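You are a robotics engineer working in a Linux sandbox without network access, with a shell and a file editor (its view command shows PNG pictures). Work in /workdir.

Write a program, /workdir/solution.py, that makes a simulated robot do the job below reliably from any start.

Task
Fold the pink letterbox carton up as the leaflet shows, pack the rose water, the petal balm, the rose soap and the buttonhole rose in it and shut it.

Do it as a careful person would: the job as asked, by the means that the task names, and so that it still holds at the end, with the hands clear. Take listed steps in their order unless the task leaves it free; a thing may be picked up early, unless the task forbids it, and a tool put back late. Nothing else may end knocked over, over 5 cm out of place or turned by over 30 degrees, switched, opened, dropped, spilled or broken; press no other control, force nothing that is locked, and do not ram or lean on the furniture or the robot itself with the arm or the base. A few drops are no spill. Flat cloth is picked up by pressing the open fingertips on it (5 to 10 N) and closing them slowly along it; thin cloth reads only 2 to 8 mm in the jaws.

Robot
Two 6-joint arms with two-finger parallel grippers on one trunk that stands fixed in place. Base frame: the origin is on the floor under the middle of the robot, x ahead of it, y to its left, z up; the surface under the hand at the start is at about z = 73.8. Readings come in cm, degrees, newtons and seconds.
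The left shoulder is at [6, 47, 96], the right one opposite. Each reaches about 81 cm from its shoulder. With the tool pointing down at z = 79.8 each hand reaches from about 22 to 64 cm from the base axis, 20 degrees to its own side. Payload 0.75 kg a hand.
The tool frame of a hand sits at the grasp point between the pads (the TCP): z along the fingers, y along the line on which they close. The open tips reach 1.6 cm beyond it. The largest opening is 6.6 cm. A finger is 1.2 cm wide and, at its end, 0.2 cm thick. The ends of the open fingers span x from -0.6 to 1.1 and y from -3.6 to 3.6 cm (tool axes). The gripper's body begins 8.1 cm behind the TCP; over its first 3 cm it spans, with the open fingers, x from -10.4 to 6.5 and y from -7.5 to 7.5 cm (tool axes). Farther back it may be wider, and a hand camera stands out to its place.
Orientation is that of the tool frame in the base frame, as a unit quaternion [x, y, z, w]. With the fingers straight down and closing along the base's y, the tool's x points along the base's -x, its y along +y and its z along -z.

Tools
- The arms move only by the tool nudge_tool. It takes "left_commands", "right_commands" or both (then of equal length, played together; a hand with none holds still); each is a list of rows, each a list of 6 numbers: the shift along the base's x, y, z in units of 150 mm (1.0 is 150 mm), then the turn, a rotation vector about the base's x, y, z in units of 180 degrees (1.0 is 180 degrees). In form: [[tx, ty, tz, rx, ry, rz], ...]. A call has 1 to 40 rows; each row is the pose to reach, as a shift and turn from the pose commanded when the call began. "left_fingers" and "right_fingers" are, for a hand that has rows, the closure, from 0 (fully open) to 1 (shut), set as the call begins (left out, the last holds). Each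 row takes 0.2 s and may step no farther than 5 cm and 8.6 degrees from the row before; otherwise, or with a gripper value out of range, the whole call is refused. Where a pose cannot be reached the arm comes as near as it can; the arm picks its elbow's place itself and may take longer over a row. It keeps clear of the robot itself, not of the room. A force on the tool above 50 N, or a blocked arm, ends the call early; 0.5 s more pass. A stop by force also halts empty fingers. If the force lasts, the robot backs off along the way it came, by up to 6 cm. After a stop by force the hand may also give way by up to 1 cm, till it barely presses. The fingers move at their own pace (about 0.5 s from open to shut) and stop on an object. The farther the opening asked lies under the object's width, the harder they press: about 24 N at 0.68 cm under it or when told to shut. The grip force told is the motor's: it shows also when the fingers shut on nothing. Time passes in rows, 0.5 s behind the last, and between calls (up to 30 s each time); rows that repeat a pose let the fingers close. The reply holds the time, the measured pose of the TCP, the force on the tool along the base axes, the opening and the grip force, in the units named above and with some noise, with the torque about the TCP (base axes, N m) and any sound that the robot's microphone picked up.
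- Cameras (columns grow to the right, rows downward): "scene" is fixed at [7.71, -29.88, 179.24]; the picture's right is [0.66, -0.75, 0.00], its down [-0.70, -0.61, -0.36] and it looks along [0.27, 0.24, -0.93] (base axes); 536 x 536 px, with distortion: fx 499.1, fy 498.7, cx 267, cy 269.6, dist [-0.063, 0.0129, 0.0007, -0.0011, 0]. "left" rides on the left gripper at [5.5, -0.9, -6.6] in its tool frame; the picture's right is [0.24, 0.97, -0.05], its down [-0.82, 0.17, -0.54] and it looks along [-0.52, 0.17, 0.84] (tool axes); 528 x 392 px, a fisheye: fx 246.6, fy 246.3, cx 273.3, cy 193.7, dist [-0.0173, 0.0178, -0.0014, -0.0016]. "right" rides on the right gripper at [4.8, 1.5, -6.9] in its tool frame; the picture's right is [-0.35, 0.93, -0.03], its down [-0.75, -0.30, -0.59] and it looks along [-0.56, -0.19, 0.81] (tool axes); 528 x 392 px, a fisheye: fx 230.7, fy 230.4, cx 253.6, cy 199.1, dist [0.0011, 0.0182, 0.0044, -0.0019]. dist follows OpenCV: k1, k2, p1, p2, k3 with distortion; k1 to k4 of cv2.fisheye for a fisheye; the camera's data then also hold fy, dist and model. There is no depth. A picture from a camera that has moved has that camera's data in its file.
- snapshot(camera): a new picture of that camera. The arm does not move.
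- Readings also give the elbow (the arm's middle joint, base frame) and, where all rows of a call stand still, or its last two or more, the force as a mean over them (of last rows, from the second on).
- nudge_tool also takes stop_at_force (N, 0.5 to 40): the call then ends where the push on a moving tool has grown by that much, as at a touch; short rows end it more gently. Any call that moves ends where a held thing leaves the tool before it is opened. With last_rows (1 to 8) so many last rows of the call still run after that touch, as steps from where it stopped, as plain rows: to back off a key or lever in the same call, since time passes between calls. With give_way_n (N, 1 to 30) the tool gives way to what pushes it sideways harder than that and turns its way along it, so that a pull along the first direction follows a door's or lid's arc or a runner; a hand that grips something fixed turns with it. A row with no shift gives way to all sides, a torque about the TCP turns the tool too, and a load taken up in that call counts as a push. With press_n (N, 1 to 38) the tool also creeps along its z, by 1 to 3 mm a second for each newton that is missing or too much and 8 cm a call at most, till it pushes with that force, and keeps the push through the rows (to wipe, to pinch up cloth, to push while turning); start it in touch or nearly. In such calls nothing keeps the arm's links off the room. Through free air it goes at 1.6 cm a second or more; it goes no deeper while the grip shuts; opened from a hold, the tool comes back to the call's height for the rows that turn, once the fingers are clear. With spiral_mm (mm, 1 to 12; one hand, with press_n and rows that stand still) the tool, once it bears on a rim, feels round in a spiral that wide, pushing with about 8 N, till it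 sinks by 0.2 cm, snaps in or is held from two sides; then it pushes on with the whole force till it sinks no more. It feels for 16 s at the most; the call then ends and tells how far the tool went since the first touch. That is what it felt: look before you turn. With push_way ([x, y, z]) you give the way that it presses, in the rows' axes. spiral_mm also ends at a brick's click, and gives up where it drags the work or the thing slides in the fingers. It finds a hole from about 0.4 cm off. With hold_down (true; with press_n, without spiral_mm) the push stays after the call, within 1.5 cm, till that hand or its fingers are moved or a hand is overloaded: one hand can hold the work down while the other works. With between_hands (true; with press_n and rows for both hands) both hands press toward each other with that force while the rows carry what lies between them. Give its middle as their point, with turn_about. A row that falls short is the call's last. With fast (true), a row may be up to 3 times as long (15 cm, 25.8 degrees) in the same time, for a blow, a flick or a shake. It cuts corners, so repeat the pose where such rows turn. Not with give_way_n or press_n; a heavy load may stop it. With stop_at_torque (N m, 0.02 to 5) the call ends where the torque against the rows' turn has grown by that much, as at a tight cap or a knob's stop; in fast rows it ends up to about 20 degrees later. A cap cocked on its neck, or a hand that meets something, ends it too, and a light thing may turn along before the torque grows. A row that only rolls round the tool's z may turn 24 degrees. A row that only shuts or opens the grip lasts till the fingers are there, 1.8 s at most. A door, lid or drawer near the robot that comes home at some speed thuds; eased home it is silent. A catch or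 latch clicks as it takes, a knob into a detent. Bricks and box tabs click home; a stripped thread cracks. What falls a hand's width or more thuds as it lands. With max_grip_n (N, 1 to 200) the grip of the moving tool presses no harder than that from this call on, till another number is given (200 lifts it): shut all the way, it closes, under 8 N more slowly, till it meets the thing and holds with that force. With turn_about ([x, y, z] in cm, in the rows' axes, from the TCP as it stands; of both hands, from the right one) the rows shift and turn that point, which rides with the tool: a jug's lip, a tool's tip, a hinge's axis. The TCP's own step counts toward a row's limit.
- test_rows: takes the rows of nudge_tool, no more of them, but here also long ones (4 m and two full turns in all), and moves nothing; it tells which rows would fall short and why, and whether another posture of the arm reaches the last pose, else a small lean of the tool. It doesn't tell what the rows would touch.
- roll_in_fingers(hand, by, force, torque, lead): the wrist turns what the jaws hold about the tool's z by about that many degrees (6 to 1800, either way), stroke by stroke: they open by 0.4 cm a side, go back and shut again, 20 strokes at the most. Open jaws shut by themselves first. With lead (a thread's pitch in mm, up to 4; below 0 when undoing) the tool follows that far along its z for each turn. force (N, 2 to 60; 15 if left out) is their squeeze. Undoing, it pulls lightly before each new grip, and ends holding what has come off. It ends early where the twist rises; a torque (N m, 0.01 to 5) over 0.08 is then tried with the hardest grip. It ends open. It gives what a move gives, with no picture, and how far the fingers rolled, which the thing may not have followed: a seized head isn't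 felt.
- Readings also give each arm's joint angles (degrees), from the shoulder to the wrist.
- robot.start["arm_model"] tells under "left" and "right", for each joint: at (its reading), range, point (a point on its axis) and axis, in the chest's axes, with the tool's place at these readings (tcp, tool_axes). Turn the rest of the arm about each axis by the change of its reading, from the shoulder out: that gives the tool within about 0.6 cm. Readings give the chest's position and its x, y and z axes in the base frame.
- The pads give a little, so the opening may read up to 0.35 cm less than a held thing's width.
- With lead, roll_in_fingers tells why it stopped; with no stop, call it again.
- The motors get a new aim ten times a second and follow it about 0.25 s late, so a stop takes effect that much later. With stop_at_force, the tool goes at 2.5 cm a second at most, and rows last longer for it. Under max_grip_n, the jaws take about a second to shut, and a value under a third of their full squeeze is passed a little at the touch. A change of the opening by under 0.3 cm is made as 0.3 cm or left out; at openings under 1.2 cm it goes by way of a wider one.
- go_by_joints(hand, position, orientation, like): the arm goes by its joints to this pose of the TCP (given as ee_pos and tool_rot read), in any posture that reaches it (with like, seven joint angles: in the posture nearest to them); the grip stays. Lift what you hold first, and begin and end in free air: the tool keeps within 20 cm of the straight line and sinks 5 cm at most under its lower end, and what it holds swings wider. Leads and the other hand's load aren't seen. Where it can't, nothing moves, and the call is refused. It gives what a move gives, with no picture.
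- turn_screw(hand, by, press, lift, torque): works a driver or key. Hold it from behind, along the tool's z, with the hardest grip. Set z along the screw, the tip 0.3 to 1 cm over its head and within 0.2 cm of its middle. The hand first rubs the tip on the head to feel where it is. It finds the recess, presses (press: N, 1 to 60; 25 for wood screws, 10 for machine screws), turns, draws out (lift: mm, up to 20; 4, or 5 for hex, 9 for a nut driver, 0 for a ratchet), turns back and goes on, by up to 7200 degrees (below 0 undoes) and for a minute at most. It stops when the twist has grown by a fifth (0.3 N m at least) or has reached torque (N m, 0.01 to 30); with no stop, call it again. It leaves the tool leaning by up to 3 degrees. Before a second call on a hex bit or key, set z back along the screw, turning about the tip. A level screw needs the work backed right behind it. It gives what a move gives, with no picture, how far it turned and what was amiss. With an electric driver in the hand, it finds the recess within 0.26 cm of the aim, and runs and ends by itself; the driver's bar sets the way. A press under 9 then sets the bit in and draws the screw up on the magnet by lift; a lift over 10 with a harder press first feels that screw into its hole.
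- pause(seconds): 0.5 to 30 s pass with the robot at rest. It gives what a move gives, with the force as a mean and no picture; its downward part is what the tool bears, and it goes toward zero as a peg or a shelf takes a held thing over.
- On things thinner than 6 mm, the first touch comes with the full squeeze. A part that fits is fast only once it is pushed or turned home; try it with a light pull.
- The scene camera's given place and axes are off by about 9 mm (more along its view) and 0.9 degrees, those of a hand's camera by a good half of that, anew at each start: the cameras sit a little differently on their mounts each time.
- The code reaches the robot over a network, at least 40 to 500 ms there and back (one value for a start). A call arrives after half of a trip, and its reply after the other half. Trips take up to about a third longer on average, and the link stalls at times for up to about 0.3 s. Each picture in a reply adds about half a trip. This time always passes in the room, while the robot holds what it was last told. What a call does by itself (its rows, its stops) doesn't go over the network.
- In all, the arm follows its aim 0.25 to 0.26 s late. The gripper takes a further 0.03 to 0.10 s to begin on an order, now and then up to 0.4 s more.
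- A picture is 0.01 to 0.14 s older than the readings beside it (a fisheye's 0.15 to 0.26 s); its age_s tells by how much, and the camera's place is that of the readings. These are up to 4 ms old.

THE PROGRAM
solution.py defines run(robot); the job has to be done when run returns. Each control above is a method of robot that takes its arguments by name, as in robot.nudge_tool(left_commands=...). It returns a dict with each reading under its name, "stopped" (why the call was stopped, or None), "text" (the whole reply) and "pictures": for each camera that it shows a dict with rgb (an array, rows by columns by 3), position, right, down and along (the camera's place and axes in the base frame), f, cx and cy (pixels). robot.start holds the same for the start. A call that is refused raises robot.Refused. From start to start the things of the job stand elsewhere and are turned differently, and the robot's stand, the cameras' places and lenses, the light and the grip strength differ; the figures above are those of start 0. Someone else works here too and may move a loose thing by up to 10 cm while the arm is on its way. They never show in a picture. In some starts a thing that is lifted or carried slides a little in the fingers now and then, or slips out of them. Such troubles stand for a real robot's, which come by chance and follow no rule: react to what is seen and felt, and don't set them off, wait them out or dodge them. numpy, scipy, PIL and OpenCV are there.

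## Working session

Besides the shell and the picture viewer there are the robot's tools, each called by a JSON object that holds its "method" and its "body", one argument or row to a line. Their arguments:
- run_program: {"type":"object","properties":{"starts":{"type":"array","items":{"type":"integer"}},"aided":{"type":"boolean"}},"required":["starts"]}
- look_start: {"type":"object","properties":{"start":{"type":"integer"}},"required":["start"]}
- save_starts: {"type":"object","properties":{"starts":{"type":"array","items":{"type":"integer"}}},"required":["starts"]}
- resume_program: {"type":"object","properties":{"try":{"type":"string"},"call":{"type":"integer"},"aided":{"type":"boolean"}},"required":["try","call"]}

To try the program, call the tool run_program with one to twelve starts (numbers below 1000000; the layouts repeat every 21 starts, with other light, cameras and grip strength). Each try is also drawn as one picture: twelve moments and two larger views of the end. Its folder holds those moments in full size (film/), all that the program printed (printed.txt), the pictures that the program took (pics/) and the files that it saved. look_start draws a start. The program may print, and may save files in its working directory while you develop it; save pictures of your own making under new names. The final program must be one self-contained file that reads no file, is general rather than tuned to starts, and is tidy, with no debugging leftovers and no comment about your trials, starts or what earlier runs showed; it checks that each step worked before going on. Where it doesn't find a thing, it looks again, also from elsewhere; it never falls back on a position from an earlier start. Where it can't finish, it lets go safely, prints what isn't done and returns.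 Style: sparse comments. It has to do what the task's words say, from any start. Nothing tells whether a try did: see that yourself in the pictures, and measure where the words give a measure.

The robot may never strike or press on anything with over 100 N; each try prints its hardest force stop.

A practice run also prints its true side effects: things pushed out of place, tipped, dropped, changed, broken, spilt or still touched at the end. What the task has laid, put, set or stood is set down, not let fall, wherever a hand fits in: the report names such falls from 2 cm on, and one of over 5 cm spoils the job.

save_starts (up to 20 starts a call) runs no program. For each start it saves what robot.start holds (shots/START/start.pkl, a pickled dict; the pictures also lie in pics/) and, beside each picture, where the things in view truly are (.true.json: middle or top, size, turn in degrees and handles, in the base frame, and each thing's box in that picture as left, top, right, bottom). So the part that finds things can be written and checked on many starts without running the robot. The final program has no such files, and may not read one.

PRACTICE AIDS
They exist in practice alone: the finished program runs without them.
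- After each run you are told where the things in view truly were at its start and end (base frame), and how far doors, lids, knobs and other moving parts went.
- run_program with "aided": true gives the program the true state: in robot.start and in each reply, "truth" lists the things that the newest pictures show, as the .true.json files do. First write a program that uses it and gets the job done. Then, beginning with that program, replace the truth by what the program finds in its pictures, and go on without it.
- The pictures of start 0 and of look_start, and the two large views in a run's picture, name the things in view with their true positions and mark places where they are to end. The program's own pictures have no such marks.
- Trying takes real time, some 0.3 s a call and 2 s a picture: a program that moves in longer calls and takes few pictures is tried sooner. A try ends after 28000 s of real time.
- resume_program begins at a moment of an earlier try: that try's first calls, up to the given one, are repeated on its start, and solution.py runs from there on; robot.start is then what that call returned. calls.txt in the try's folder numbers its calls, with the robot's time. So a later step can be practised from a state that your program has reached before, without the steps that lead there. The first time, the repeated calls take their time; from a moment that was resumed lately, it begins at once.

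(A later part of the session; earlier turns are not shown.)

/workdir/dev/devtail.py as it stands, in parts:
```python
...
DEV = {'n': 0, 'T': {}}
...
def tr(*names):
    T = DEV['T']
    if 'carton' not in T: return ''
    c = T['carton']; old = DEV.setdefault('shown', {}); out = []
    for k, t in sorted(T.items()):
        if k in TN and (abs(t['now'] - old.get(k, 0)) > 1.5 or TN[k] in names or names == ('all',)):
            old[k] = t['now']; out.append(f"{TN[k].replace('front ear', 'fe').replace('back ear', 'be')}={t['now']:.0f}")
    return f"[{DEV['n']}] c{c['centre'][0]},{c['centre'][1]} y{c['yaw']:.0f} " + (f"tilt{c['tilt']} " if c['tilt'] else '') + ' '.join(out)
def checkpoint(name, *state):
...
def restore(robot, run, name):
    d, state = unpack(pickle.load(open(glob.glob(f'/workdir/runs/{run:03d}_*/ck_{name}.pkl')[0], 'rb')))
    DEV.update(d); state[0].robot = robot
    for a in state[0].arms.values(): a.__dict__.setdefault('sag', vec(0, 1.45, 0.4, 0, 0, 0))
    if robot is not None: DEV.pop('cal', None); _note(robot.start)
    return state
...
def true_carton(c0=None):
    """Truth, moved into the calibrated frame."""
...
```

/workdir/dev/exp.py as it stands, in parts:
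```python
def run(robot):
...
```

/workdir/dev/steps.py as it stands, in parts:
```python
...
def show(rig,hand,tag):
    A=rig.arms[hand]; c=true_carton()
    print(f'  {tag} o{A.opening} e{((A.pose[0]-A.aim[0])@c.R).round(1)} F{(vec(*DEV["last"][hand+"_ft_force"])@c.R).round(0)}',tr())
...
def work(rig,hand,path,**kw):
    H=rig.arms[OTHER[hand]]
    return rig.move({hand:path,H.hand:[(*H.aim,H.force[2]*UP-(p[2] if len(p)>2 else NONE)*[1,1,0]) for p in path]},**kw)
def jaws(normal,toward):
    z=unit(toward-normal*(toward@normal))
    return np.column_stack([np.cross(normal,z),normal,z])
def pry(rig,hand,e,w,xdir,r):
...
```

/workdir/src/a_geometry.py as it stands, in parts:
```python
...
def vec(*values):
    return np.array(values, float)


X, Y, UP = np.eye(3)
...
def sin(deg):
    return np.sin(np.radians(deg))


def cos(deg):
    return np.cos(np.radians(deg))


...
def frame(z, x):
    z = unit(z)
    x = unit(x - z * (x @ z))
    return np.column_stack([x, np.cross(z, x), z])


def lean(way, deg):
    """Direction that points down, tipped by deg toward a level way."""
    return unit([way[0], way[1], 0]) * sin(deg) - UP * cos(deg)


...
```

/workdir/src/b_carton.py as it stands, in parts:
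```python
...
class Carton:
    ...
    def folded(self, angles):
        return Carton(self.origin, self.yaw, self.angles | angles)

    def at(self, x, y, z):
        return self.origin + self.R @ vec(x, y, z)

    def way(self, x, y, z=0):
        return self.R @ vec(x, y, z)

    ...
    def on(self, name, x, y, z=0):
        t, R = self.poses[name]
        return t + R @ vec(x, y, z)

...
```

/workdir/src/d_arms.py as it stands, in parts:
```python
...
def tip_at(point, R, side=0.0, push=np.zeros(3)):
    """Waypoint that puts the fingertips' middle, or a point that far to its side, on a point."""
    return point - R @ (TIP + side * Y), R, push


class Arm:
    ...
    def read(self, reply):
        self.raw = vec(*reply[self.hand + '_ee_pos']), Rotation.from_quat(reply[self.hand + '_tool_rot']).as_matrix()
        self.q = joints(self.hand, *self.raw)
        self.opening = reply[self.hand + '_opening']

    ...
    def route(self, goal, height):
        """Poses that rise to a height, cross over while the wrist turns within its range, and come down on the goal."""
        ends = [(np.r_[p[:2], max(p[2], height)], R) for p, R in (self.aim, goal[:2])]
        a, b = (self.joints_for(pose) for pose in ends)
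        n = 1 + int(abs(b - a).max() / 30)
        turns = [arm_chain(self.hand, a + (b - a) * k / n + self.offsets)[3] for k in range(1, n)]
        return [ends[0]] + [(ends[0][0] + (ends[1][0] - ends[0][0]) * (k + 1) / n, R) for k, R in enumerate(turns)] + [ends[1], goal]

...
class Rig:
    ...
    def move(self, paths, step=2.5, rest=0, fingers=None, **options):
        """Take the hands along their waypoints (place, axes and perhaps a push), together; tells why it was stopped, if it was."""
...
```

```bash
cd /workdir && cat dev/steps.py dev/devtail.py dev/exp.py dev/lib.py build.sh
```

```text
NONE=np.zeros(3)
def show(rig,hand,tag):
    A=rig.arms[hand]; c=true_carton()
    print(f'  {tag} o{A.opening} e{((A.pose[0]-A.aim[0])@c.R).round(1)} F{(vec(*DEV["last"][hand+"_ft_force"])@c.R).round(0)}',tr())
def hold(rig,hand,p,R,f=20):
    rig.move({hand:rig.arms[hand].route(tip_at(p+2.5*UP,R),p[2]+9)},fingers={hand:0})
    rig.move({hand:[tip_at(p+0.55*UP,R),tip_at(p+0.45*UP,R,0,-f*UP)]},step=0.7)
OTHER={'left':'right','right':'left'}
def work(rig,hand,path,**kw):
    H=rig.arms[OTHER[hand]]
    return rig.move({hand:path,H.hand:[(*H.aim,H.force[2]*UP-(p[2] if len(p)>2 else NONE)*[1,1,0]) for p in path]},**kw)
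def jaws(normal,toward):
    z=unit(toward-normal*(toward@normal))
    return np.column_stack([np.cross(normal,z),normal,z])
def pry(rig,hand,e,w,xdir,r):
    A=rig.arms[hand]
    t=np.cross(UP,unit((e-shoulder(hand))*[1,1,0])); t*=np.sign(t@w)
    RR=lambda b:frame(lean(w,b),xdir); f=np.sign(RR(0)[:,1]@w)
    T=lambda p,F=0*UP,b=10:tip_at(p,RR(b),-2.97*f,F)
    rig.move({hand:A.route(T(e-.6*w+2*UP),e[2]+9)},fingers={hand:0.1},max_grip_n=200)
    work(rig,hand,[T(e-.6*w),T(e-.6*w,-4*UP),T(e-.6*w,-4*UP+3*w),T(e,-4*UP+3*w),T(e,-3*UP+4*w+2*t)],step=0.4)
    rig.move({hand:[T(e,-UP+2*w+2*t)]*2+[T(e+r*(sin(a)*UP+w*(1-cos(a))),2*w+2*t,b) for a,b in ((10,10),(18,16),(26,23),(32,28))]},step=0.2,rest=8,fingers={hand:1},max_grip_n=3.5 if r>5.9 else 5); show(rig,hand,'lift')
    return T,f
def side(rig,hand,s):
    c=true_carton(); A=rig.arms[hand]; sg='+' if s>0 else '-'; ear,wall='front ear'+sg,'side'+sg
    S=lambda tag:show(rig,hand,tag)
    w=c.way(0,1); e=c.at(13.2*s,-13.8,0)
    T,f=pry(rig,hand,e,w,c.way(1,0),6)
    def G(a,b=72,l=3.6,x=13.8,F=0):
        m=c.folded({wall:a,ear:b}); p=m.on(ear,x*s,-7.8-l)
        return tip_at(p,jaws(f*m.poses[ear][1][:,2],rot(w,-s*a*0.7)@lean(w,18)),0,F*unit(np.cross(-s*w,p-c.at(10.15*s,0,0))))
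    work(rig,hand,[T(e-w+3*UP,b=28),T(e-w+UP,b=28),T(e+w+1.2*UP,b=28),G(0)],step=1,fingers={hand:0.1},max_grip_n=200)
    work(rig,hand,[G(0)]*5+[G(k,F=5) for k in (3,10,20,30)],fingers={hand:1},step=0.6,max_grip_n=14); S('30')
    work(rig,hand,[G(k,F=4) for k in (40,50,60,65)],step=0.6,rest=8); S('raised')
    work(rig,hand,[G(45)],step=1)
    p,R=A.aim
    work(rig,hand,[A.aim]*2+[(p-4*R[:,2],R)],fingers={hand:0.75},max_grip_n=200); S('off')
    c=true_carton()
    R=jaws(f*c.way(s,0),lean(w,18))
    def P(a,y=-6.2,r=4.5,F=0*UP,out=0,up=0,R=R): return tip_at(c.folded({wall:a}).on(wall,(10.15+r)*s,y,-.14)+c.way(s*out,0,up),R,2.64*f,F)
    rig.move({hand:A.route(P(12,out=1.5),84)},fingers={hand:0.2},step=1.5); S('ready'); print(A.q)
    work(rig,hand,[P(a,F=c.way(-3*s,0),r=r) for a,r in ((15,4.5),(35,4.3),(50,4),(70,3.5),(86,3))],step=1); S(86)
    def W(t): return P(88,r=3,F=c.way(-3*s,0),out=0.6*sin(min(t,90)),R=jaws(f*rot(UP,s*t)@c.way(s,0),lean(w,18-t/8)))
    work(rig,hand,[W(t) for t in (30,60,90,112)],step=1,rest=3); S('fork')
    work(rig,hand,[W(t) for t in (90,60,30)]+[P(90,F=c.way(-3*s,0))],step=1); S('back')
    work(rig,hand,[P(110,F=c.way(-4*s,0,-2))],step=0.6); S(110)
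    for a,F in ((125,6),(144,14)):
        work(rig,hand,[P(a,F=c.way(-5*s,0,-F))],step=0.6); S(a)
    rig.call('pause',seconds=5)
    work(rig,hand,[P(a) for a in (120,100,80,60)],step=1); S('off')
def ear_in(rig,hand,which,s,R):
    c=true_carton(); A=rig.arms[hand]; sg='+' if s>0 else '-'; ear,wall=which+' ear'+sg,'side'+sg
    k=-1 if which=='front' else 1
    def E(b): return tip_at(c.folded({wall:88,ear:b}).on(ear,13.3*s,k*(7.8+4.5),-0.7),R)
    rig.move({hand:A.route(E(-35),84)},fingers={hand:1})
    rig.move({hand:[E(b) for b in range(-20,141,20)]},step=1,rest=20); show(rig,hand,ear)
    rig.move({hand:[E(b) for b in (130,100,70,55)]},step=2); show(rig,hand,'off')
import pickle, os, time, glob
np.set_printoptions(precision=2, suppress=True, linewidth=170)
DEV = {'n': 0, 'T': {}}
_call = Rig.call
def _note(r):
    for t in r.get('truth', []) or []:
        DEV['T'][t['name'].replace('pink letterbox carton', '').strip() or 'carton'] = dict(t, n=DEV['n'])
def _devcall(self, name, **kw):
    r = _call(self, name, **kw)
    DEV['n'] += 1; _note(r)
    if 'left_ee_pos' in r: DEV['last'] = {k: v for k, v in r.items() if k not in ('truth', 'pictures')}
    if 'left_ee_pos' in r: pickle.dump((DEV['n'], name, DEV['last'], {h: (a.sent, a.aim, a.pose) for h, a in self.arms.items()}, {k: v for k, v in DEV['T'].items() if v['n'] == DEV['n']}), open('log.pkl', 'ab'))
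    extra = {k: r[k] for k in r if not k.endswith(('ee_pos','tool_rot','ft_force','moment','opening','finger_force','joint angles','elbow',"tool's z of",'chest position','chest axes')) and 'mean' not in k and k not in ('stopped', 'text', 'time_s', 'truth', 'pictures', 'taken', 'stops so far')}
    extra.update({k: r[k] for k in r if 'short' in k})
    if extra: print('  !!', DEV['n'], extra)
    if r['stopped']: print('  STOP', DEV['n'], r['stopped'])
    return r
Rig.call = _devcall
TN = {'front wall': 'front', 'wall top': 'top', 'inner wall': 'inner', 'back wall': 'back', 'lid': 'lid', 'lid flap': 'flap'}
for _w, _s in (('right', '+'), ('left', '-')):
    TN.update({_w + ' side': 'side' + _s, _w + ' front ear': 'front ear' + _s, _w + ' back ear': 'back ear' + _s, _w + ' lid wing': 'wing' + _s})
def true_angles():
    return {TN[k]: t['now'] for k, t in DEV['T'].items() if k in TN}
def tr(*names):
    T = DEV['T']
    if 'carton' not in T: return ''
    c = T['carton']; old = DEV.setdefault('shown', {}); out = []
    for k, t in sorted(T.items()):
        if k in TN and (abs(t['now'] - old.get(k, 0)) > 1.5 or TN[k] in names or names == ('all',)):
            old[k] = t['now']; out.append(f"{TN[k].replace('front ear', 'fe').replace('back ear', 'be')}={t['now']:.0f}")
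    return f"[{DEV['n']}] c{c['centre'][0]},{c['centre'][1]} y{c['yaw']:.0f} " + (f"tilt{c['tilt']} " if c['tilt'] else '') + ' '.join(out)
def checkpoint(name, *state):
    rig = state[0]; robot, rig.robot = rig.robot, None
    def pack(o):
        if isinstance(o, dict): return {k: pack(v) for k, v in o.items()}
        if isinstance(o, (list, tuple)): return type(o)(pack(v) for v in o)
        if type(o).__name__ in globals() and hasattr(o, '__dict__'): return {'__cls': type(o).__name__, **pack(o.__dict__)}
        return o
    pickle.dump(pack((DEV, state)), open(f'ck_{name}.pkl', 'wb')); rig.robot = robot
    DEV.pop('cal', None)
    print('CHECKPOINT', name, 'call', DEV['n'])
def unpack(o):
    if isinstance(o, dict):
        d = {k: unpack(v) for k, v in o.items() if k != '__cls'}
        if '__cls' not in o: return d
        c = globals()[o['__cls']]; x = c.__new__(c); x.__dict__.update(d); return x
    if isinstance(o, (list, tuple)): return type(o)(unpack(v) for v in o)
    return o
def restore(robot, run, name):
    d, state = unpack(pickle.load(open(glob.glob(f'/workdir/runs/{run:03d}_*/ck_{name}.pkl')[0], 'rb')))
    DEV.update(d); state[0].robot = robot
    for a in state[0].arms.values(): a.__dict__.setdefault('sag', vec(0, 1.45, 0.4, 0, 0, 0))
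    if robot is not None: DEV.pop('cal', None); _note(robot.start)
    return state
def st(rig, c, h, *names):
    a = rig.arms[h]
    print(f"{h[0]} tip{c.local(a.tip()).round(1)} e{((a.pose[0] - a.aim[0]) @ c.R).round(1)} F{(vec(*DEV['last'][h + '_ft_force']) @ c.R).round(0)} o{a.opening}", tr(*names))
def true_carton(c0=None):
    """Truth, moved into the calibrated frame."""
    T = DEV['T']; t = T['carton']
    def pose():
        yaw = t['yaw']; ang = true_angles(); m = Carton((*t['centre'][:2], 0), yaw, ang)
        A, B = [m.origin[:2]], [t['centre'][:2]]
        piv = {'front': (0, -8.15), 'back': (0, 8.15), 'side+': (10.15, 0), 'side-': (-10.15, 0), 'lid': (0, 13.45), 'flap': (0, 28.7), 'top': (0, -13.5), 'inner': (0, -14.2)}
        for k, v in T.items():
            if TN.get(k) in piv and v['n'] == t['n'] and (TN[k] in ('front', 'back', 'side+', 'side-') or abs(v['pivot'][2] - t['centre'][2]) < 0.5):
                A.append(m.on(TN[k], *piv[TN[k]])[:2]); B.append(v['pivot'][:2])
        A, B = np.array(A), np.array(B); a, b = A - A.mean(0), B - B.mean(0)
        d = np.clip(np.degrees((a[:, 0] * b[:, 1] - a[:, 1] * b[:, 0]).sum() / ((a * a).sum() + 30)), -.5, .5)
        return np.r_[B.mean(0) + rot(UP, d)[:2, :2] @ a[0], 0], yaw + d
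    o, yaw = pose()
    if 'ref' not in DEV: DEV['ref'] = (c0.origin - o, wrap(c0.yaw - yaw))
    return Carton(o + DEV['ref'][0], yaw + DEV['ref'][1], true_angles())
def run(robot):
    rig,c=restore(robot,30,'cal')
    hold(rig,'right',c.at(0,6,0),frame(lean(c.way(0,-1),35),c.way(0,1)),30)
    side(rig,'left',-1)
    side(rig,'left',1)
    checkpoint('sides',rig,c)
    R=frame(lean(c.way(0,1),12),c.way(1,0))
    ear_in(rig,'left','front',-1,R)
    ear_in(rig,'left','front',1,R)
    checkpoint('ears',rig,c)
import glob as _g
for _f in sorted(_g.glob('/workdir/src/*.py')): exec(compile(open(_f).read(),_f,'exec'))
from util import loadpic,truths,start,save,grid,lastrun,pickle,json,glob,os
def overlay(view,carton,scale=1,col=(0,255,0)):
    im=cv2.resize(view.rgb.astype(np.uint8),None,fx=scale,fy=scale,interpolation=cv2.INTER_CUBIC)
    for p in (view.project(carton.edges()[0])+0.5)*scale-0.5:
        if abs(p).max()<5000: cv2.circle(im,(int(round(p[0])),int(round(p[1]))),0 if scale==1 else 1,col,-1)
    return im
exec(open('/workdir/dev/devtail.py').read())

def log(run):
    f=open(glob.glob(f'/workdir/runs/{run:03d}_*/log.pkl')[0] if isinstance(run,int) else f'/workdir/runs/{run}/log.pkl','rb'); out=[]
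    while True:
        try: out.append(pickle.load(f))
        except EOFError: return out
#!/bin/bash
cd /workdir; cat src/*.py dev/devtail.py dev/steps.py dev/exp.py > solution.py; python3 -m py_compile solution.py
```

```bash
cd /workdir && cat src/c_blank.py src/e_calibrate.py; cat dev/util.py; ls runs | tail -20; ls v | head -80; ls shots/14 shots/14/pics
```

```text
# ---------------------------------------------------------------- finding the flat blank

def robot_mask(view):
    """Where the picture shows the black robot or nothing."""
    red = cv2.blur(view.rgb[..., 0], (3, 3))
    dark = (red < 0.3 * np.percentile(red, 97)).astype(np.uint8)
    size = 11 if view.fisheye else 5
    return cv2.dilate(cv2.morphologyEx(dark, cv2.MORPH_OPEN, np.ones((size, size))), np.ones((size - 2, size - 2)))


def find_blank(view, table):
    """Coarse pose of the blank, by matching its outline with a top view of the table."""
    xs, ys = np.arange(-10, 100, 0.5), np.arange(-85, 85, 0.5)
    ground = np.stack([*np.meshgrid(xs, ys), np.full((len(ys), len(xs)), table)], -1)
    pixels = view.project(ground)
    top = np.log(sample(cv2.GaussianBlur(view.rgb, (0, 0), 1), pixels) + 12)
    seen = cv2.erode(1 - sample(robot_mask(view), pixels, 1, True), np.ones((7, 7)))
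    tone = cv2.GaussianBlur(top @ np.float32([1, -2, 1.6]), (0, 0), 1)
    slope = np.dstack([cv2.Sobel(tone, cv2.CV_32F, 1, 0), cv2.Sobel(tone, cv2.CV_32F, 0, 1)])
    slope *= (seen / np.maximum(np.linalg.norm(slope, axis=2), 0.6))[..., None]
    best = (-1, None)
    for yaw in range(0, 360, 2):
        R = rot(UP, yaw)
        cell = np.round(2 * EDGE_AT[~EDGE_CREASE] @ R.T).astype(int) + 72
        pattern = np.zeros((145, 145, 2), np.float32)
        np.add.at(pattern, (cell[:, 1], cell[:, 0]), -(EDGE_OUT[~EDGE_CREASE] @ R.T)[:, :2])
        _, score, _, (i, j) = cv2.minMaxLoc(cv2.matchTemplate(slope, pattern, cv2.TM_CCORR) / len(cell))
        if score > best[0]:
            best = (score, Carton((xs[i + 72], ys[j + 72], table), yaw))
    return best


def fit_camera(view, carton, about, start=np.zeros(6), spans=(30, 30, 20, 12, 8, 5, 3, 3)):
    """Shift and turn of the camera that lay the flat blank's outline on the picture, its information and its support."""
    tone = cv2.GaussianBlur(view.rgb @ np.float32([0.3, 0, 0.7]), (0, 0), 0.7)
    mask = robot_mask(view)
    P, N, _ = (a[~EDGE_CREASE] for a in carton.edges())
    prior = np.diag(np.repeat([1.5, 4.0], 3) ** -2.0)
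    x = start.copy()
    for span in spans:
        cam = view.moved(x[:3], x[3:], about)
        Q = P + UP * HALF * np.where(((cam.p - P) * N).sum(1) > 0, -1, 1)[:, None]
        uv = cam.project(Q)
        n = (cam.project(Q + 0.05 * np.cross(UP, N)) - uv)[:, ::-1] * [1, -1]
        n /= np.linalg.norm(n, axis=1, keepdims=True) + 1e-9
        n *= np.sign(((cam.project(Q + 0.05 * N) - uv) * n).sum(1))[:, None]
        s = np.arange(-span - 1, span + 1.01, 0.5)
        line = uv[:, None] + s[:, None] * n[:, None]
        profile, hidden = sample(tone, line), sample(mask, line, 1, True) > 0
        drop = (profile[:, :-4] - profile[:, 4:]) * ~(hidden[:, :-4] | hidden[:, 4:])
        k = (drop * np.exp(-0.5 * (s[2:-2] / span) ** 2)).argmax(1).clip(1, len(s) - 6)
        a, b, c = (drop[np.arange(len(k)), k + j] for j in (-1, 0, 1))
        found = uv + n * (s[k + 2] + 0.5 * np.clip(0.5 * (a - c) / np.minimum(a - 2 * b + c, -1e-3), -1, 1))[:, None]
        ok = b > 0.07 * np.percentile(tone, 97)

        def miss(x):
            return ((view.moved(x[:3], x[3:], about).project(Q[ok]) - found[ok]) * n[ok]).sum(1)

        for _ in range(3):
            r = miss(x)
            J = np.stack([(miss(x + 1e-3 * e) - r) / 1e-3 for e in np.eye(6)], 1)
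            w = 1 / (max(0.6, span / 5) ** 2 + r * r)
            information = J.T @ (J * w[:, None]) + prior
            x = x - np.linalg.solve(information, J.T @ (w * r) + prior @ x)
    visible = ~hidden[:, len(s) // 2]
    return x, information, (abs(miss(x)) < 1.5).sum() / max(visible.sum(), 100)


# ---------------------------------------------------------------- calibration

def hand_axes(hand, p, z, roll=0):
    """Tool axes with the fingers along z; at roll 0 the hand camera is on the shoulder's side."""
    return frame(z, rot(UP, roll) @ ((shoulder(hand) - p) * [1, 1, 0]))


def parked(hand):
    return vec(30, 45 * SIDE[hand], 106), DOWN


def survey_poses(hand, carton):
    middle = carton.at(0, 6, 0)
    for ahead, aside, height, out, across, roll in (
            (-2, 10, 22, 10, 0, 0), (-8, 10, 13, -10, 20, 60), (2, 8, 12, 15, 25, 110), (-6, -4, 12, 38, 5, 70),
            (4, 0, 13, 40, -15, 10), (-8, -2, 11, 30, -25, -50), (0, 6, 12, 25, -20, -110), (2, 16, 13, -5, -15, -70),
            (-8, 6, 10, 20, 15, -40), (-4, 12, 9, 5, -25, 30)):
        p = middle + vec(ahead, aside * SIDE[hand], height)
        p[0] = max(p[0], 32)
        way = unit((p - shoulder(hand)) * [1, 1, 0])
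        R = hand_axes(hand, p, rot(way, across * SIDE[hand]) @ lean(way, out), roll * SIDE[hand])
        yield p - way * max(0, stretch(hand, p, R) - 57), R


def solve_calibration(rig, blank, sights):
    """Fit both arms' offsets, their cameras' mounts and the blank's place to the camera poses seen against the blank."""
    def apply(x):
        for k, arm in enumerate(rig.arms.values()):
            arm.offsets, arm.shift, arm.mount = np.split(x[4 + 15 * k:19 + 15 * k], [6, 9])
        return Carton(blank.origin + x[:3], blank.yaw + x[3])

    def misses(x):
        carton, rows = apply(x), []
        for hand, q, tool_p, tool_R, weight in sights:
            arm = rig.arms[hand]
            _, _, p, R = arm_chain(hand, q + arm.offsets)
            shift = p + arm.shift + R @ arm.mount[:3] - carton.at(*tool_p)
            rows.append(weight @ np.r_[shift, turn_of(R @ turn(arm.mount[3:]) @ (carton.R @ tool_R).T)])
        return np.r_[np.concatenate(rows), x / spread]

    spread = np.r_[[5] * 4, ([0.5, 0.5, 0.5, 3, 3, 3] + [0.4] * 3 + [0.7] * 3 + [0.5] * 3) * 2]
    fit = least_squares(misses, np.zeros(34), loss='soft_l1')
    print(fit.x[:4], fit.x[4:19], fit.x[19:], np.linalg.norm(fit.fun[:-34].reshape(-1, 6), axis=1).round(1), sep='\n')  # dev
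    return apply(fit.x)


def calibrate(rig):
    """Find the blank and calibrate the arms and all three cameras against it."""
    for hand in HANDS:
        rig.go(hand, parked(hand))
    scene = rig.picture('scene')
    score, blank = find_blank(scene, 74.2)
    if score < 0.25:
        raise Failed('the flat carton is not to be seen')
    x, _, _ = fit_camera(scene, blank, blank.origin, spans=(8, 8, 5, 3, 3))
    scene = scene.moved(x[:3], x[3:], blank.origin)
    sights, carton = [], blank
    for hand, arm in rig.arms.items():
        for k, pose in enumerate(survey_poses(hand, blank)):
            rig.move({hand: pose}, step=4, rest=1)
            view = rig.picture(hand)
            guess = arm.true_view(view)
            R = guess.R @ view.R.T
            start = np.r_[guess.p - R @ (view.p - arm.raw[0]) - arm.raw[0], turn_of(R)]
            x, information, support = fit_camera(view, carton, arm.raw[0], start)
            for nudge in np.r_[np.eye(6)[:2], -np.eye(6)[:2]] * 2.5:
                if support < 0.7:
                    x, information, support = max((x, information, support), fit_camera(view, carton, arm.raw[0], start + nudge),
                                                  key=lambda fit: fit[2])
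            DEV.setdefault('cal', []).append((hand, view, arm.raw, arm.sent, arm.going.copy(), x, support, arm.opening))  # dev
            if support > 0.6:
                weight = np.linalg.cholesky(np.linalg.inv(np.linalg.inv(information) + np.diag(np.repeat([0.06, 0.15], 3) ** 2))).T
                sights.append((hand, arm.q, carton.local(arm.raw[0] + x[:3]), carton.R.T @ turn(x[3:]) @ arm.raw[1], weight))
            if sights and k in (0, 2, 5, 9):
                carton = solve_calibration(rig, blank, sights)
        rig.move({hand: parked(hand)}, step=4)
    rig.scene = scene.moved(carton.origin - blank.origin, UP * (carton.yaw - blank.yaw), blank.origin)
    return carton


import numpy as np, cv2, json, pickle, glob, os
from scipy.spatial.transform import Rotation as Rot
np.set_printoptions(precision=2, suppress=True, linewidth=170)
def loadpic(path):
    d=json.load(open(path[:-4]+'.json'))
    for k in('position','right','down','along','dist'): d[k]=np.array(d[k],float)
    d['rgb']=cv2.imread(path)[:,:,::-1].copy()
    return d
def proj(pic,P):
    R=np.array([pic['right'],pic['down'],pic['along']])
    c=(P-pic['position'])@R.T
    d=pic['dist']
    if pic['model']=='fisheye':
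        r=np.hypot(c[...,0],c[...,1])+1e-9; t=np.arctan2(r,c[...,2]); t2=t*t
        s=t*(1+t2*(d[0]+t2*(d[1]+t2*(d[2]+t2*d[3]))))/r
        x,y=c[...,0]*s,c[...,1]*s
    else:
        a,b=c[...,0]/c[...,2],c[...,1]/c[...,2]; r2=a*a+b*b
        k=1+r2*(d[0]+r2*(d[1]+r2*d[4]))
        x=a*k+2*d[2]*a*b+d[3]*(r2+2*a*a); y=b*k+d[2]*(r2+2*b*b)+2*d[3]*a*b
    return np.stack([pic['f']*x+pic['cx'],pic['fy']*y+pic['cy']],-1)
def truths(i):
    T={}
    for c in ['scene','left','right']:
        for t in json.load(open(f'/workdir/shots/{i}/pics/000_{c}.true.json'))['things']: T[t['name']]=t
    return T
def start(i): return pickle.load(open(f'/workdir/shots/{i}/start.pkl','rb'))
def save(name,rgb): cv2.imwrite('/workdir/v/'+name+'.png',np.ascontiguousarray(rgb[:,:,::-1]))
def grid(ims,n):
    h=max(i.shape[0] for i in ims); w=max(i.shape[1] for i in ims)
    ims=[np.pad(i,((0,h-i.shape[0]),(0,w-i.shape[1]),(0,0))) for i in ims]
    while len(ims)%n: ims.append(np.zeros_like(ims[0]))
    return np.vstack([np.hstack(ims[k:k+n]) for k in range(0,len(ims),n)])
def lastrun(k=-1): return sorted(glob.glob('/workdir/runs/*'),key=lambda s:int(os.path.basename(s).split('_')[0]))[k]
024_start14
025_start14
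026_start14
027_start14
028_start14
029_start14
030_start14
031_start14
032_start14
033_start14
034_start14
035_start14
036_start14
037_start14
038_start14
039_start14
040_start14
041_start14
042_start14
043_start14
a.png
b.png
m0.png
m12.png
m6.png
rect.png
s0.png
shots/14:
pics
start.pkl

shots/14/pics:
000_left.json
000_left.png
000_left.true.json
000_right.json
000_right.png
000_right.true.json
000_scene.json
000_scene.png
000_scene.true.json
```

View /workdir/start0/pics/000_scene.png

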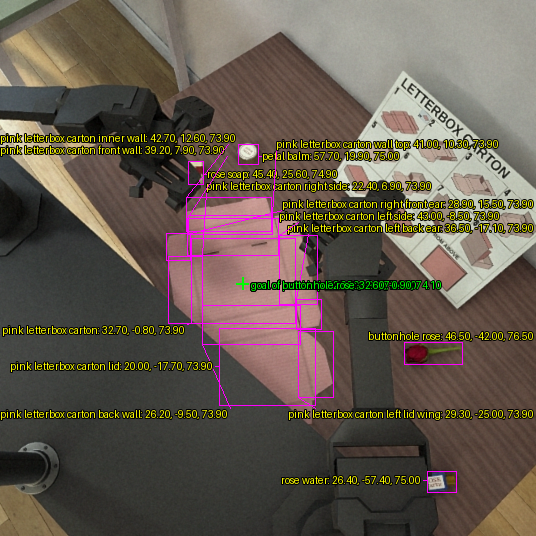

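View /workdir/v/rect.png

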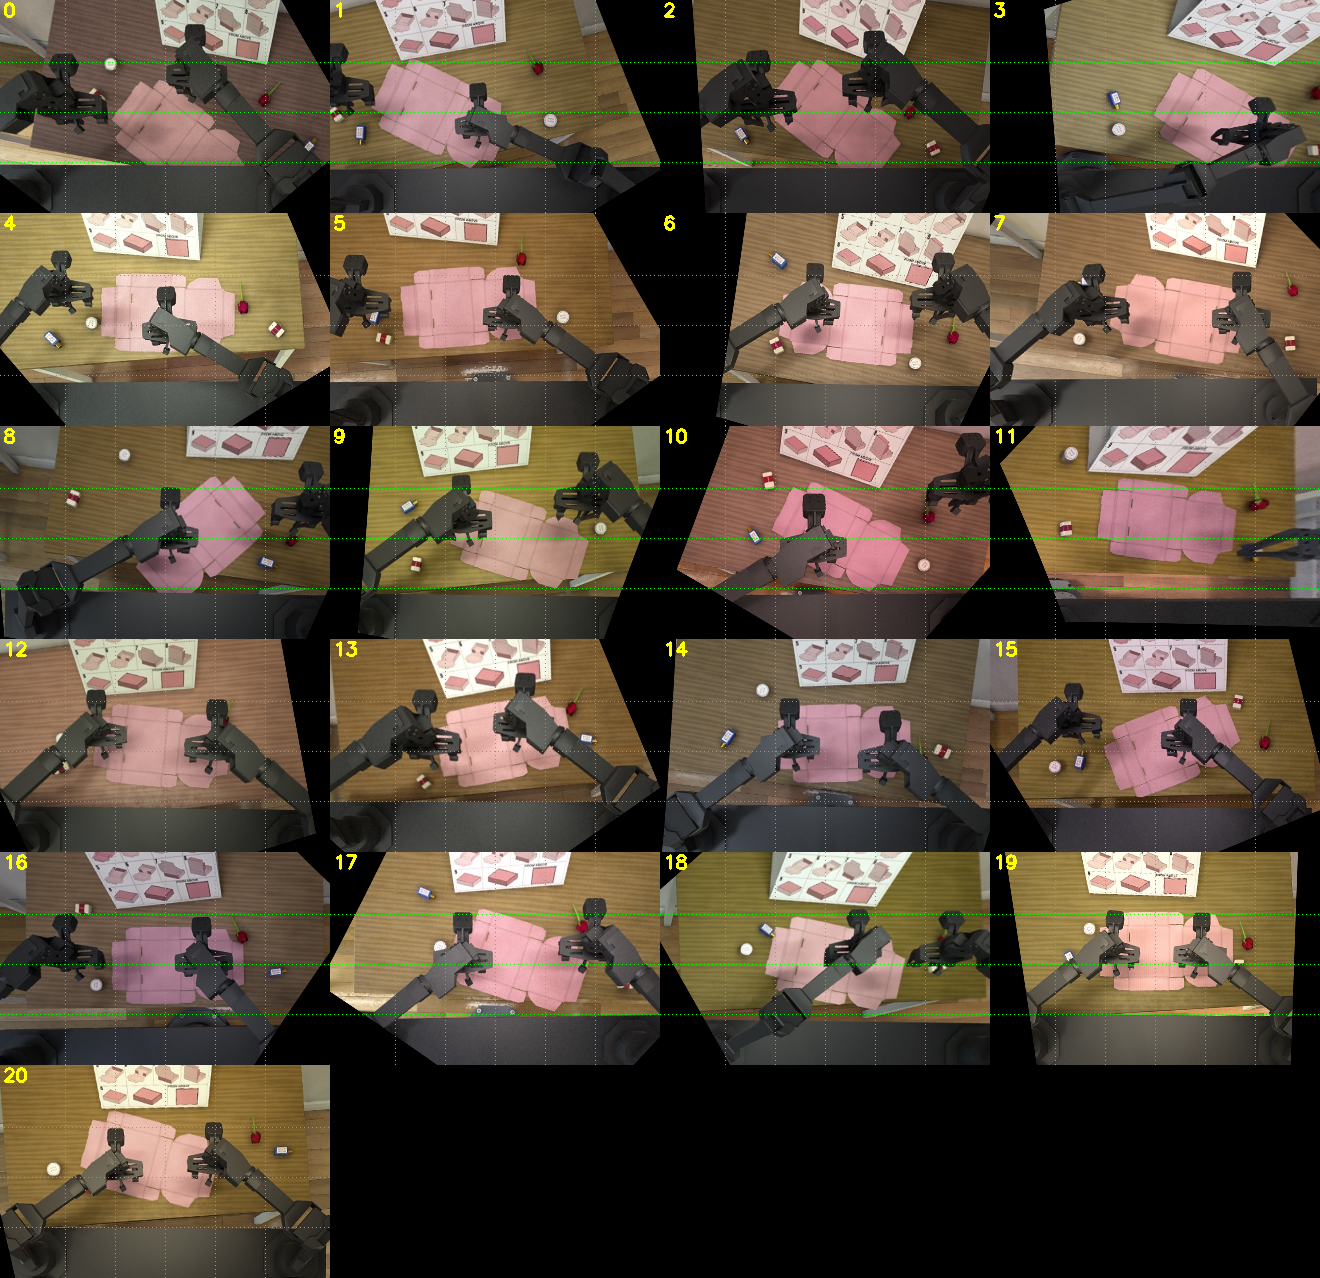

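```bash
cd /workdir && python3 - <<'E'
s=open('dev/steps.py').read()
i=s.index('def ear_in')
s=s[:i]+'''def gap(cm): return 1-cm/6.6
def ear_in(rig,hand,which,s,R):
    c=true_carton(); A=rig.arms[hand]; S=lambda tag:show(rig,hand,tag)
    k=-1 if which=='front' else 1
    def E(x,y): return tip_at(c.at(s*x,k*y,3.0),R)
    rig.move({hand:A.route(E(14,11),c.origin[2]+10)},fingers={hand:1})
    rig.move({hand:[E(11.5,12),E(9.2,11.8)]},step=1); S('in')
    rig.move({hand:[E(9,11.5),E(8.9,7.3)]},step=0.8,fingers={hand:gap(5.4)}); S('90')
    rig.move({hand:[E(8.5,5.8)]},step=0.6,fingers={hand:gap(4.4)}); S('120')
    rig.move({hand:[E(8.8,4.9)]},step=0.6,fingers={hand:gap(2.8)},rest=20); S('140')
    rig.move({hand:[E(8.7,7),E(8.7,11.5)]},step=1,fingers={hand:gap(5)}); S('off')
def front(rig,hand):
    c=true_carton(); A=rig.arms[hand]; S=lambda tag:show(rig,hand,tag)
    w=c.way(0,1); e=c.at(0,-19.3,0)
    T,f=pry(rig,hand,e,w,c.way(1,0),11.15)
    def G(a,t=0,l=1.8+1.6):
        m=c.folded({'front':a,'top':t*0.3,'inner':t*0.7}); R=m.poses['inner'][1]
        return m.on('inner',0,-14.2-l),jaws(f*R[:,2],R[:,1])
    work(rig,hand,[T(e-w+5*UP,b=28),T(e-w+2*UP,b=28)],step=1,fingers={hand:0.1},max_grip_n=200); S('rest')
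    work(rig,hand,[T(e+w+2*UP,b=28),G(62)],step=1); S('under')
    work(rig,hand,[G(62)]*5+[G(75),G(88)],fingers={hand:1},step=0.6); S('up')
    work(rig,hand,[G(70,20),G(50,45)],step=0.6); S('45')
    work(rig,hand,[G(30,70),G(15,90)],step=0.6,rest=10); S('90')
    work(rig,hand,[G(35,55)],step=1)
    p,R=A.aim
    work(rig,hand,[A.aim]*2+[(p-5*R[:,2],R)],fingers={hand:0.6}); S('off')
    return f
'''
open('dev/steps.py','w').write(s)
open('dev/exp.py','w').write('''def run(robot):
    rig,c=restore(robot,43,'sides')
    for s in (1,-1):
        ear_in(rig,'left','front',s,frame(lean(c.way(0,1),12),c.way(0,-1)))
    checkpoint('ears',rig,c)
    front(rig,'left')
    checkpoint('curl',rig,c)
''')
E
./build.sh
```

```text
(no output)
```

{"method": "resume_program", "body": {
  "try": "043_start14",
  "call": 88,
  "aided": true
}}

```text
start 14: the program ran to its end; ended at 274 s after 23 calls; force stops 1, the hardest at 50 N; side effects: the hand isn't clear of giftbox; picture: runs/044_start14/film.png
truly, at the start (base frame, cm): pink letterbox carton middle [42.5, 0.4, 74.3], turned -178.0 degrees; rose water middle [43.6, 39.8, 75.5], turned 146.0 degrees; pink letterbox carton inside top [42.5, 0.3, 74.5], turned -178.0 degrees; petal balm middle [62.7, 25.8, 75.4], turned -16.0 degrees; rose soap middle [39.6, -45.1, 75.3], turned 66.0 degrees; buttonhole rose middle [39.2, -37.1, 76.2], turned 78.0 degrees; pink letterbox carton right front ear middle [29.3, 10.7, 74.3], turned to -0.0 degrees (shut 90.0, open 0.0); pink letterbox carton front wall middle [42.1, 11.2, 74.3], turned to -0.0 degrees (shut 90.0, open 0.0); pink letterbox carton wall top middle [42.0, 14.2, 74.3], turned to -0.0 degrees (shut 90.0, open 0.0); pink letterbox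 carton right side middle [29.7, 0.0, 74.3], turned to 0.0 degrees (shut 90.0, open 0.0); pink letterbox carton inner wall middle [41.9, 17.2, 74.3], turned to -0.0 degrees (shut 90.0, open 0.0); pink letterbox carton right back ear middle [30.1, -10.8, 74.3], turned to 0.0 degrees (shut 90.0, open 0.0); pink letterbox carton right lid wing middle [31.5, -21.4, 74.3], turned to 0.0 degrees (shut 90.0, open 0.0); pink letterbox carton back wall middle [42.9, -10.4, 74.3], turned to -0.0 degrees (shut 90.0, open 0.0); pink letterbox carton lid middle [43.2, -20.7, 74.3], turned to 0.0 degrees (shut 90.0, open 0.0); pink letterbox carton left front ear middle [54.9, 11.6, 74.3], turned to -0.0 degrees (shut 90.0, open 0.0)
truly, at the end (base frame, cm): pink letterbox carton middle [45.1, -0.7, 74.3], turned 165.0 degrees; rose water middle [43.6, 39.8, 75.5], turned 146.0 degrees; pink letterbox carton inside top [45.0, -0.8, 74.5], turned 165.0 degrees; petal balm middle [62.7, 25.8, 75.4], turned -16.0 degrees; rose soap middle [39.6, -45.1, 75.3], turned 66.0 degrees; buttonhole rose middle [35.6, -36.5, 76.2], turned 94.0 degrees; pink letterbox carton back wall middle [42.3, -11.1, 74.4], turned to 0.8 degrees (shut 90.0, open 0.0); pink letterbox carton left back ear middle [53.0, -13.8, 76.9], turned to -11.9 degrees (shut 90.0, open 0.0); pink letterbox carton left side middle [55.1, -3.3, 77.0], turned to 84.8 degrees (shut 90.0, open 0.0); pink letterbox carton wall top middle [48.6, 12.7, 74.4], turned to 0.2 degrees (shut 90.0, open 0.0); pink letterbox carton right side middle [35.1, 1.9, 77.0], turned to 87.8 degrees (shut 90.0, open 0.0); pink letterbox carton right back ear middle [31.4, -8.0, 76.9], turned to -22.4 degrees (shut 90.0, open 0.0); pink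 letterbox carton front wall middle [47.8, 9.8, 74.4], turned to 0.4 degrees (shut 90.0, open 0.0); pink letterbox carton inner wall middle [49.3, 15.5, 74.4], turned to 0.5 degrees (shut 90.0, open 0.0); pink letterbox carton right front ear middle [38.1, 12.3, 77.0], turned to 4.5 degrees (shut 90.0, open 0.0); pink letterbox carton lid middle [39.7, -21.1, 74.4], turned to -0.7 degrees (shut 90.0, open 0.0)
truly, parts that move: pink letterbox carton right front ear turns from 90 (shut) to 0 (open) degrees: -0 at the start, -59 to 73 on the way, 4.5 at the end; pink letterbox carton front wall turns from 90 (shut) to 0 (open) degrees: -0 at the start, -12.7 to 0.4 on the way, 0.4 at the end; pink letterbox carton wall top turns from 90 (shut) to 0 (open) degrees: -0 at the start, -0 to 8 on the way, 0.2 at the end; pink letterbox carton right side turns from 90 (shut) to 0 (open) degrees: 0 at the start, 0 to 151.3 on the way, 87.8 at the end; pink letterbox carton inner wall turns from 90 (shut) to 0 (open) degrees: -0 at the start, -0 to 1.6 on the way, 0.5 at the end; pink letterbox carton right back ear turns from 90 (shut) to 0 (open) degrees: 0 at the start, -46.1 to 0 on the way, -22.4 at the end; pink letterbox carton right lid wing turns from 90 (shut) to 0 (open) degrees: 0 at the start, 0 to 0 on the way, 0 at the end; pink letterbox carton back wall turns from 90 (shut) to 0 (open) degrees: -0 at the start, -0 to 4 on the way, 0.8 at the end
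  in o0.0 e[0.2 0.1 0.1] F[ 9. -7.  3.] [90] c42.5,0.8 y-177 fe+=21 side+=96
  !! 91 {'stopped in row 7 (left hand)': 'the force on the tool passed its limit at 50 N (the readings are from after the stop); the commanded pose is now the measured one'}
  STOP 91 stopped in row 7 (left hand): the force on the tool passed its limit at 50 N (the readings are from after the stop); the commanded pose is now the measured one
  90 o5.35 e[0. 0. 0.] F[-3.  3.  8.] [91] c44.3,-0.7 y179 tilt3 back=3 front=-13 inner=2 fe+=25 side+=118 top=8
  120 o4.37 e[-0.7 -0.4  0.5] F[  5. -15.   3.] [92] c44.9,-4.1 y-177 tilt4 side+=116 top=2
  140 o2.76 e[-0.5 -0.2  0.6] F[  3. -14.   1.] [93] c44.5,-4.7 y-172 tilt4 front=-10
  off o4.97 e[-0.2  0.5  0.9] F[-8.  8. -6.] [94] c43.4,-1.4 y173 tilt2 back=1 front=-2 fe+=4 side+=112
  in o0.0 e[-0.2  0.2  0.3] F[-19.   6.  -4.] [96] c45.2,-0.4 y165 front=0 side+=88 top=0
  90 o5.45 e[ 0.6 -0.2  0.6] F[12. -5.  2.] [97] c45.2,-0.4 y165 
  120 o4.44 e[ 1.  -0.4  0.5] F[-5.  2.  2.] [98] c45.2,-0.4 y165 
  140 o2.86 e[ 1.8 -0.8  0.1] F[ 3. -2.  1.] [99] c45.2,-0.4 y165 
  off o5.04 e[-0.2  0.2  0.4] F[-19.   7.  -3.] [100] c45.2,-0.4 y165 
CHECKPOINT ears call 100
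  lift o0.0 e[0.2 1.  0.7] F[-12.   3.  -3.] [104] c45.1,-0.7 y165 
  rest o5.98 e[-0.3  0.2  0.9] F[-3.  1.  2.] [105] c45.1,-0.7 y165 
  under o5.98 e[-0.3  0.2  0.6] F[ 1.  0. -5.] [106] c45.1,-0.7 y165 
  up o0.0 e[-0.2  0.3  0.8] F[15. -6.  0.] [107] c45.1,-0.7 y165 
  45 o0.0 e[-0.2  0.1  0.8] F[ 2. -2.  2.] [108] c45.1,-0.7 y165 
  90 o0.0 e[-0.2  0.2  0.7] F[14. -7.  1.] [109] c45.1,-0.7 y165 
  off o2.59 e[-0.3  0.3  0.6] F[ 0.  1. -4.] [111] c45.1,-0.7 y165 
CHECKPOINT curl call 111
```

```bash
cd /workdir && ls runs/044_start14 runs/044_start14/film && head -5 runs/044_start14/calls.txt && tail -25 runs/044_start14/calls.txt | cut -c1-100
```

```text
runs/044_start14:
calls.txt
ck_curl.pkl
ck_ears.pkl
film
film.png
log.pkl
printed.txt
solution.py

runs/044_start14/film:
00_78s.png
01_91s.png
02_109s.png
03_116s.png
04_129s.png
05_146s.png
06_165s.png
07_186s.png
08_209s.png
09_222s.png
10_256s.png
11_274s.png
1 1.8 s go_by_joints
2 3.4 s go_by_joints
3 3.5 s snapshot
4 7.4 s nudge_tool
5 7.4 s snapshot
87 206.6 s pause
88 208.9 s nudge_tool
89 211.1 s nudge_tool
90 212.9 s nudge_tool
91 215.1 s nudge_tool
92 217.2 s nudge_tool
93 222.2 s nudge_tool
94 224.4 s nudge_tool
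95 228.6 s nudge_tool
96 230.3 s nudge_tool
97 232.3 s nudge_tool
98 233.5 s nudge_tool
99 238.5 s nudge_tool
100 240.7 s nudge_tool
101 245.2 s nudge_tool
102 247.8 s nudge_tool
103 256.4 s nudge_tool
104 258.0 s nudge_tool
105 259.8 s nudge_tool
106 262.0 s nudge_tool
107 265.6 s nudge_tool
108 267.3 s nudge_tool
109 271.3 s nudge_tool
110 272.5 s nudge_tool
111 274.1 s nudge_tool
```

View /workdir/runs/044_start14/film.png

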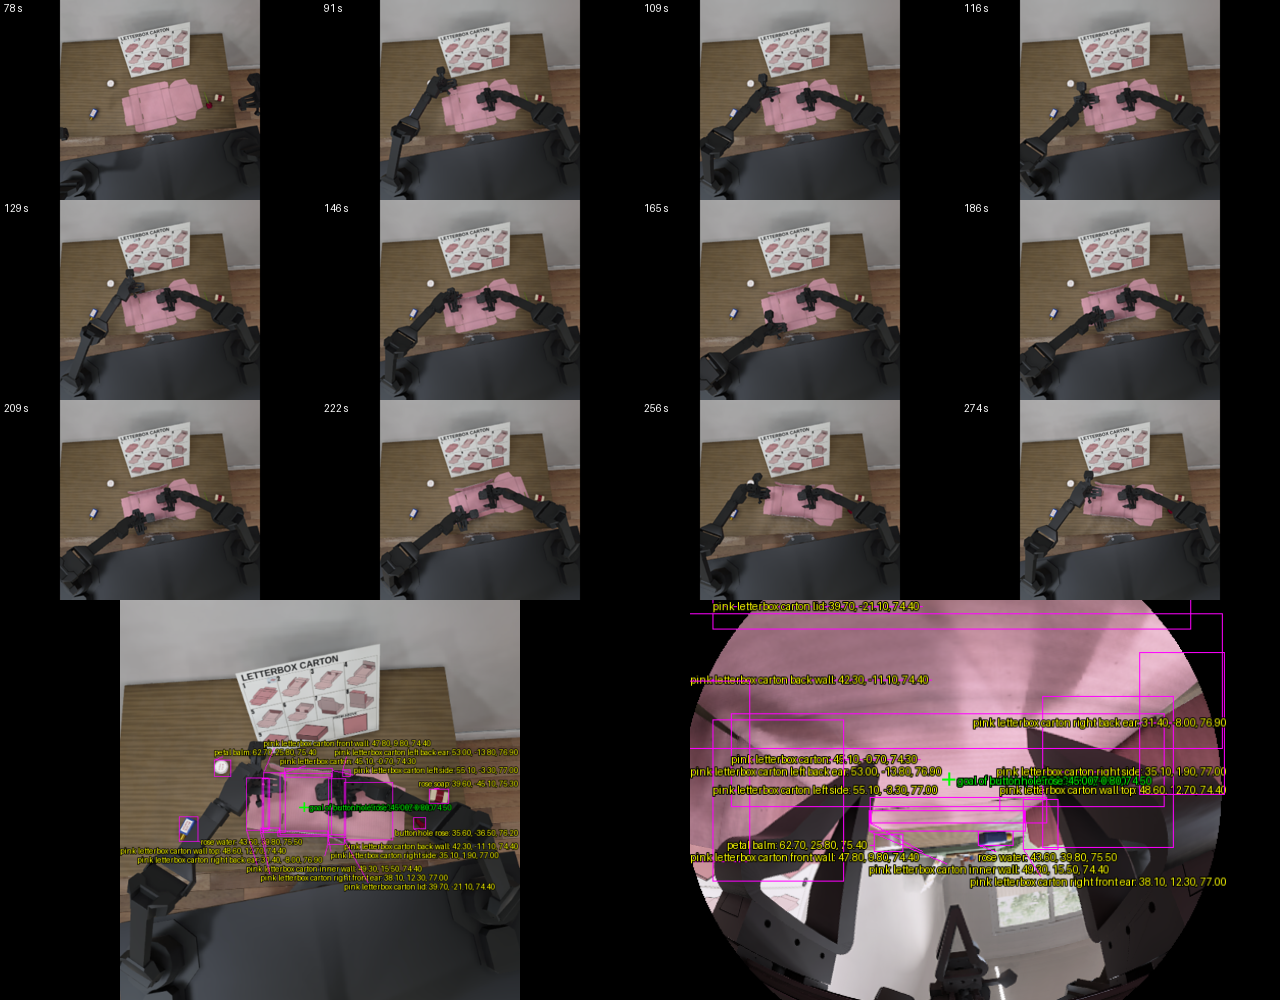

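```bash
cd /workdir && python3 - <<'E'
s=open('dev/steps.py').read()
i=s.index('def ear_in'); j=s.index('def front')
s=s[:i]+'''def ear_in(rig,hand,which,s):
    c=true_carton(); A=rig.arms[hand]; S=lambda tag:show(rig,hand,tag)
    sg='+' if s>0 else '-'; ear,wall=which+' ear'+sg,'side'+sg
    k=-1 if which=='front' else 1
    def E(b):
        t=np.clip(b*0.75,-10,100); R=frame(lean(c.way(0,-k),8),c.way(-s*sin(t),k*cos(t)))
        return tip_at(c.folded({wall:88,ear:b}).on(ear,11.2*s,k*(7.8+4.3),-0.25),R,-1.5*k*s)
    rig.move({hand:A.route(E(-32),c.origin[2]+9)},fingers={hand:gap(3)})
    rig.move({hand:[E(b) for b in (0,25)]},step=1); S('25')
    rig.move({hand:[E(b) for b in (50,70,90)]},step=1); S('90')
    rig.move({hand:[E(b) for b in (110,130,142)]},step=1,rest=20); S('140')
    rig.move({hand:[E(b) for b in (120,95,68)]},step=1.5); S('off')
'''+s[j:]
open('dev/steps.py','w').write(s)
open('dev/exp.py','w').write('''def run(robot):
    rig,c=restore(robot,43,'sides')
    for s in (1,-1):
        ear_in(rig,'left','front',s)
    checkpoint('ears',rig,c)
    front(rig,'left')
    checkpoint('curl',rig,c)
''')
s=open('dev/devtail.py').read()
s=s.replace("    if r['stopped']: print('  STOP', DEV['n'], r['stopped'])\n","    if r['stopped'] and 'limit' in r['stopped'] and not DEV.get('lenient'): raise SystemError('STOP %d %s %s' % (DEV['n'], r['stopped'], tr()))\n")
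open('dev/devtail.py','w').write(s)
E
./build.sh; python3 -c "
import sys; sys.path.insert(0,'/workdir/dev'); from lib import *
for k in (-1,1):
  for s in (1,-1):
    R=frame(-UP,vec(0,k,0)); print(k,s,R[:,1]*-1.5*k*s)"
```

```text
-1 1 [-1.5  0.   0. ]
-1 -1 [ 1.5 -0.  -0. ]
1 1 [-1.5 -0.  -0. ]
1 -1 [1.5 0.  0. ]
```

```bash
cd /workdir && sed -i 's/R,-1.5\*k\*s)/R,1.5*k*s)/' dev/steps.py && ./build.sh
```

```text
(no output)
```

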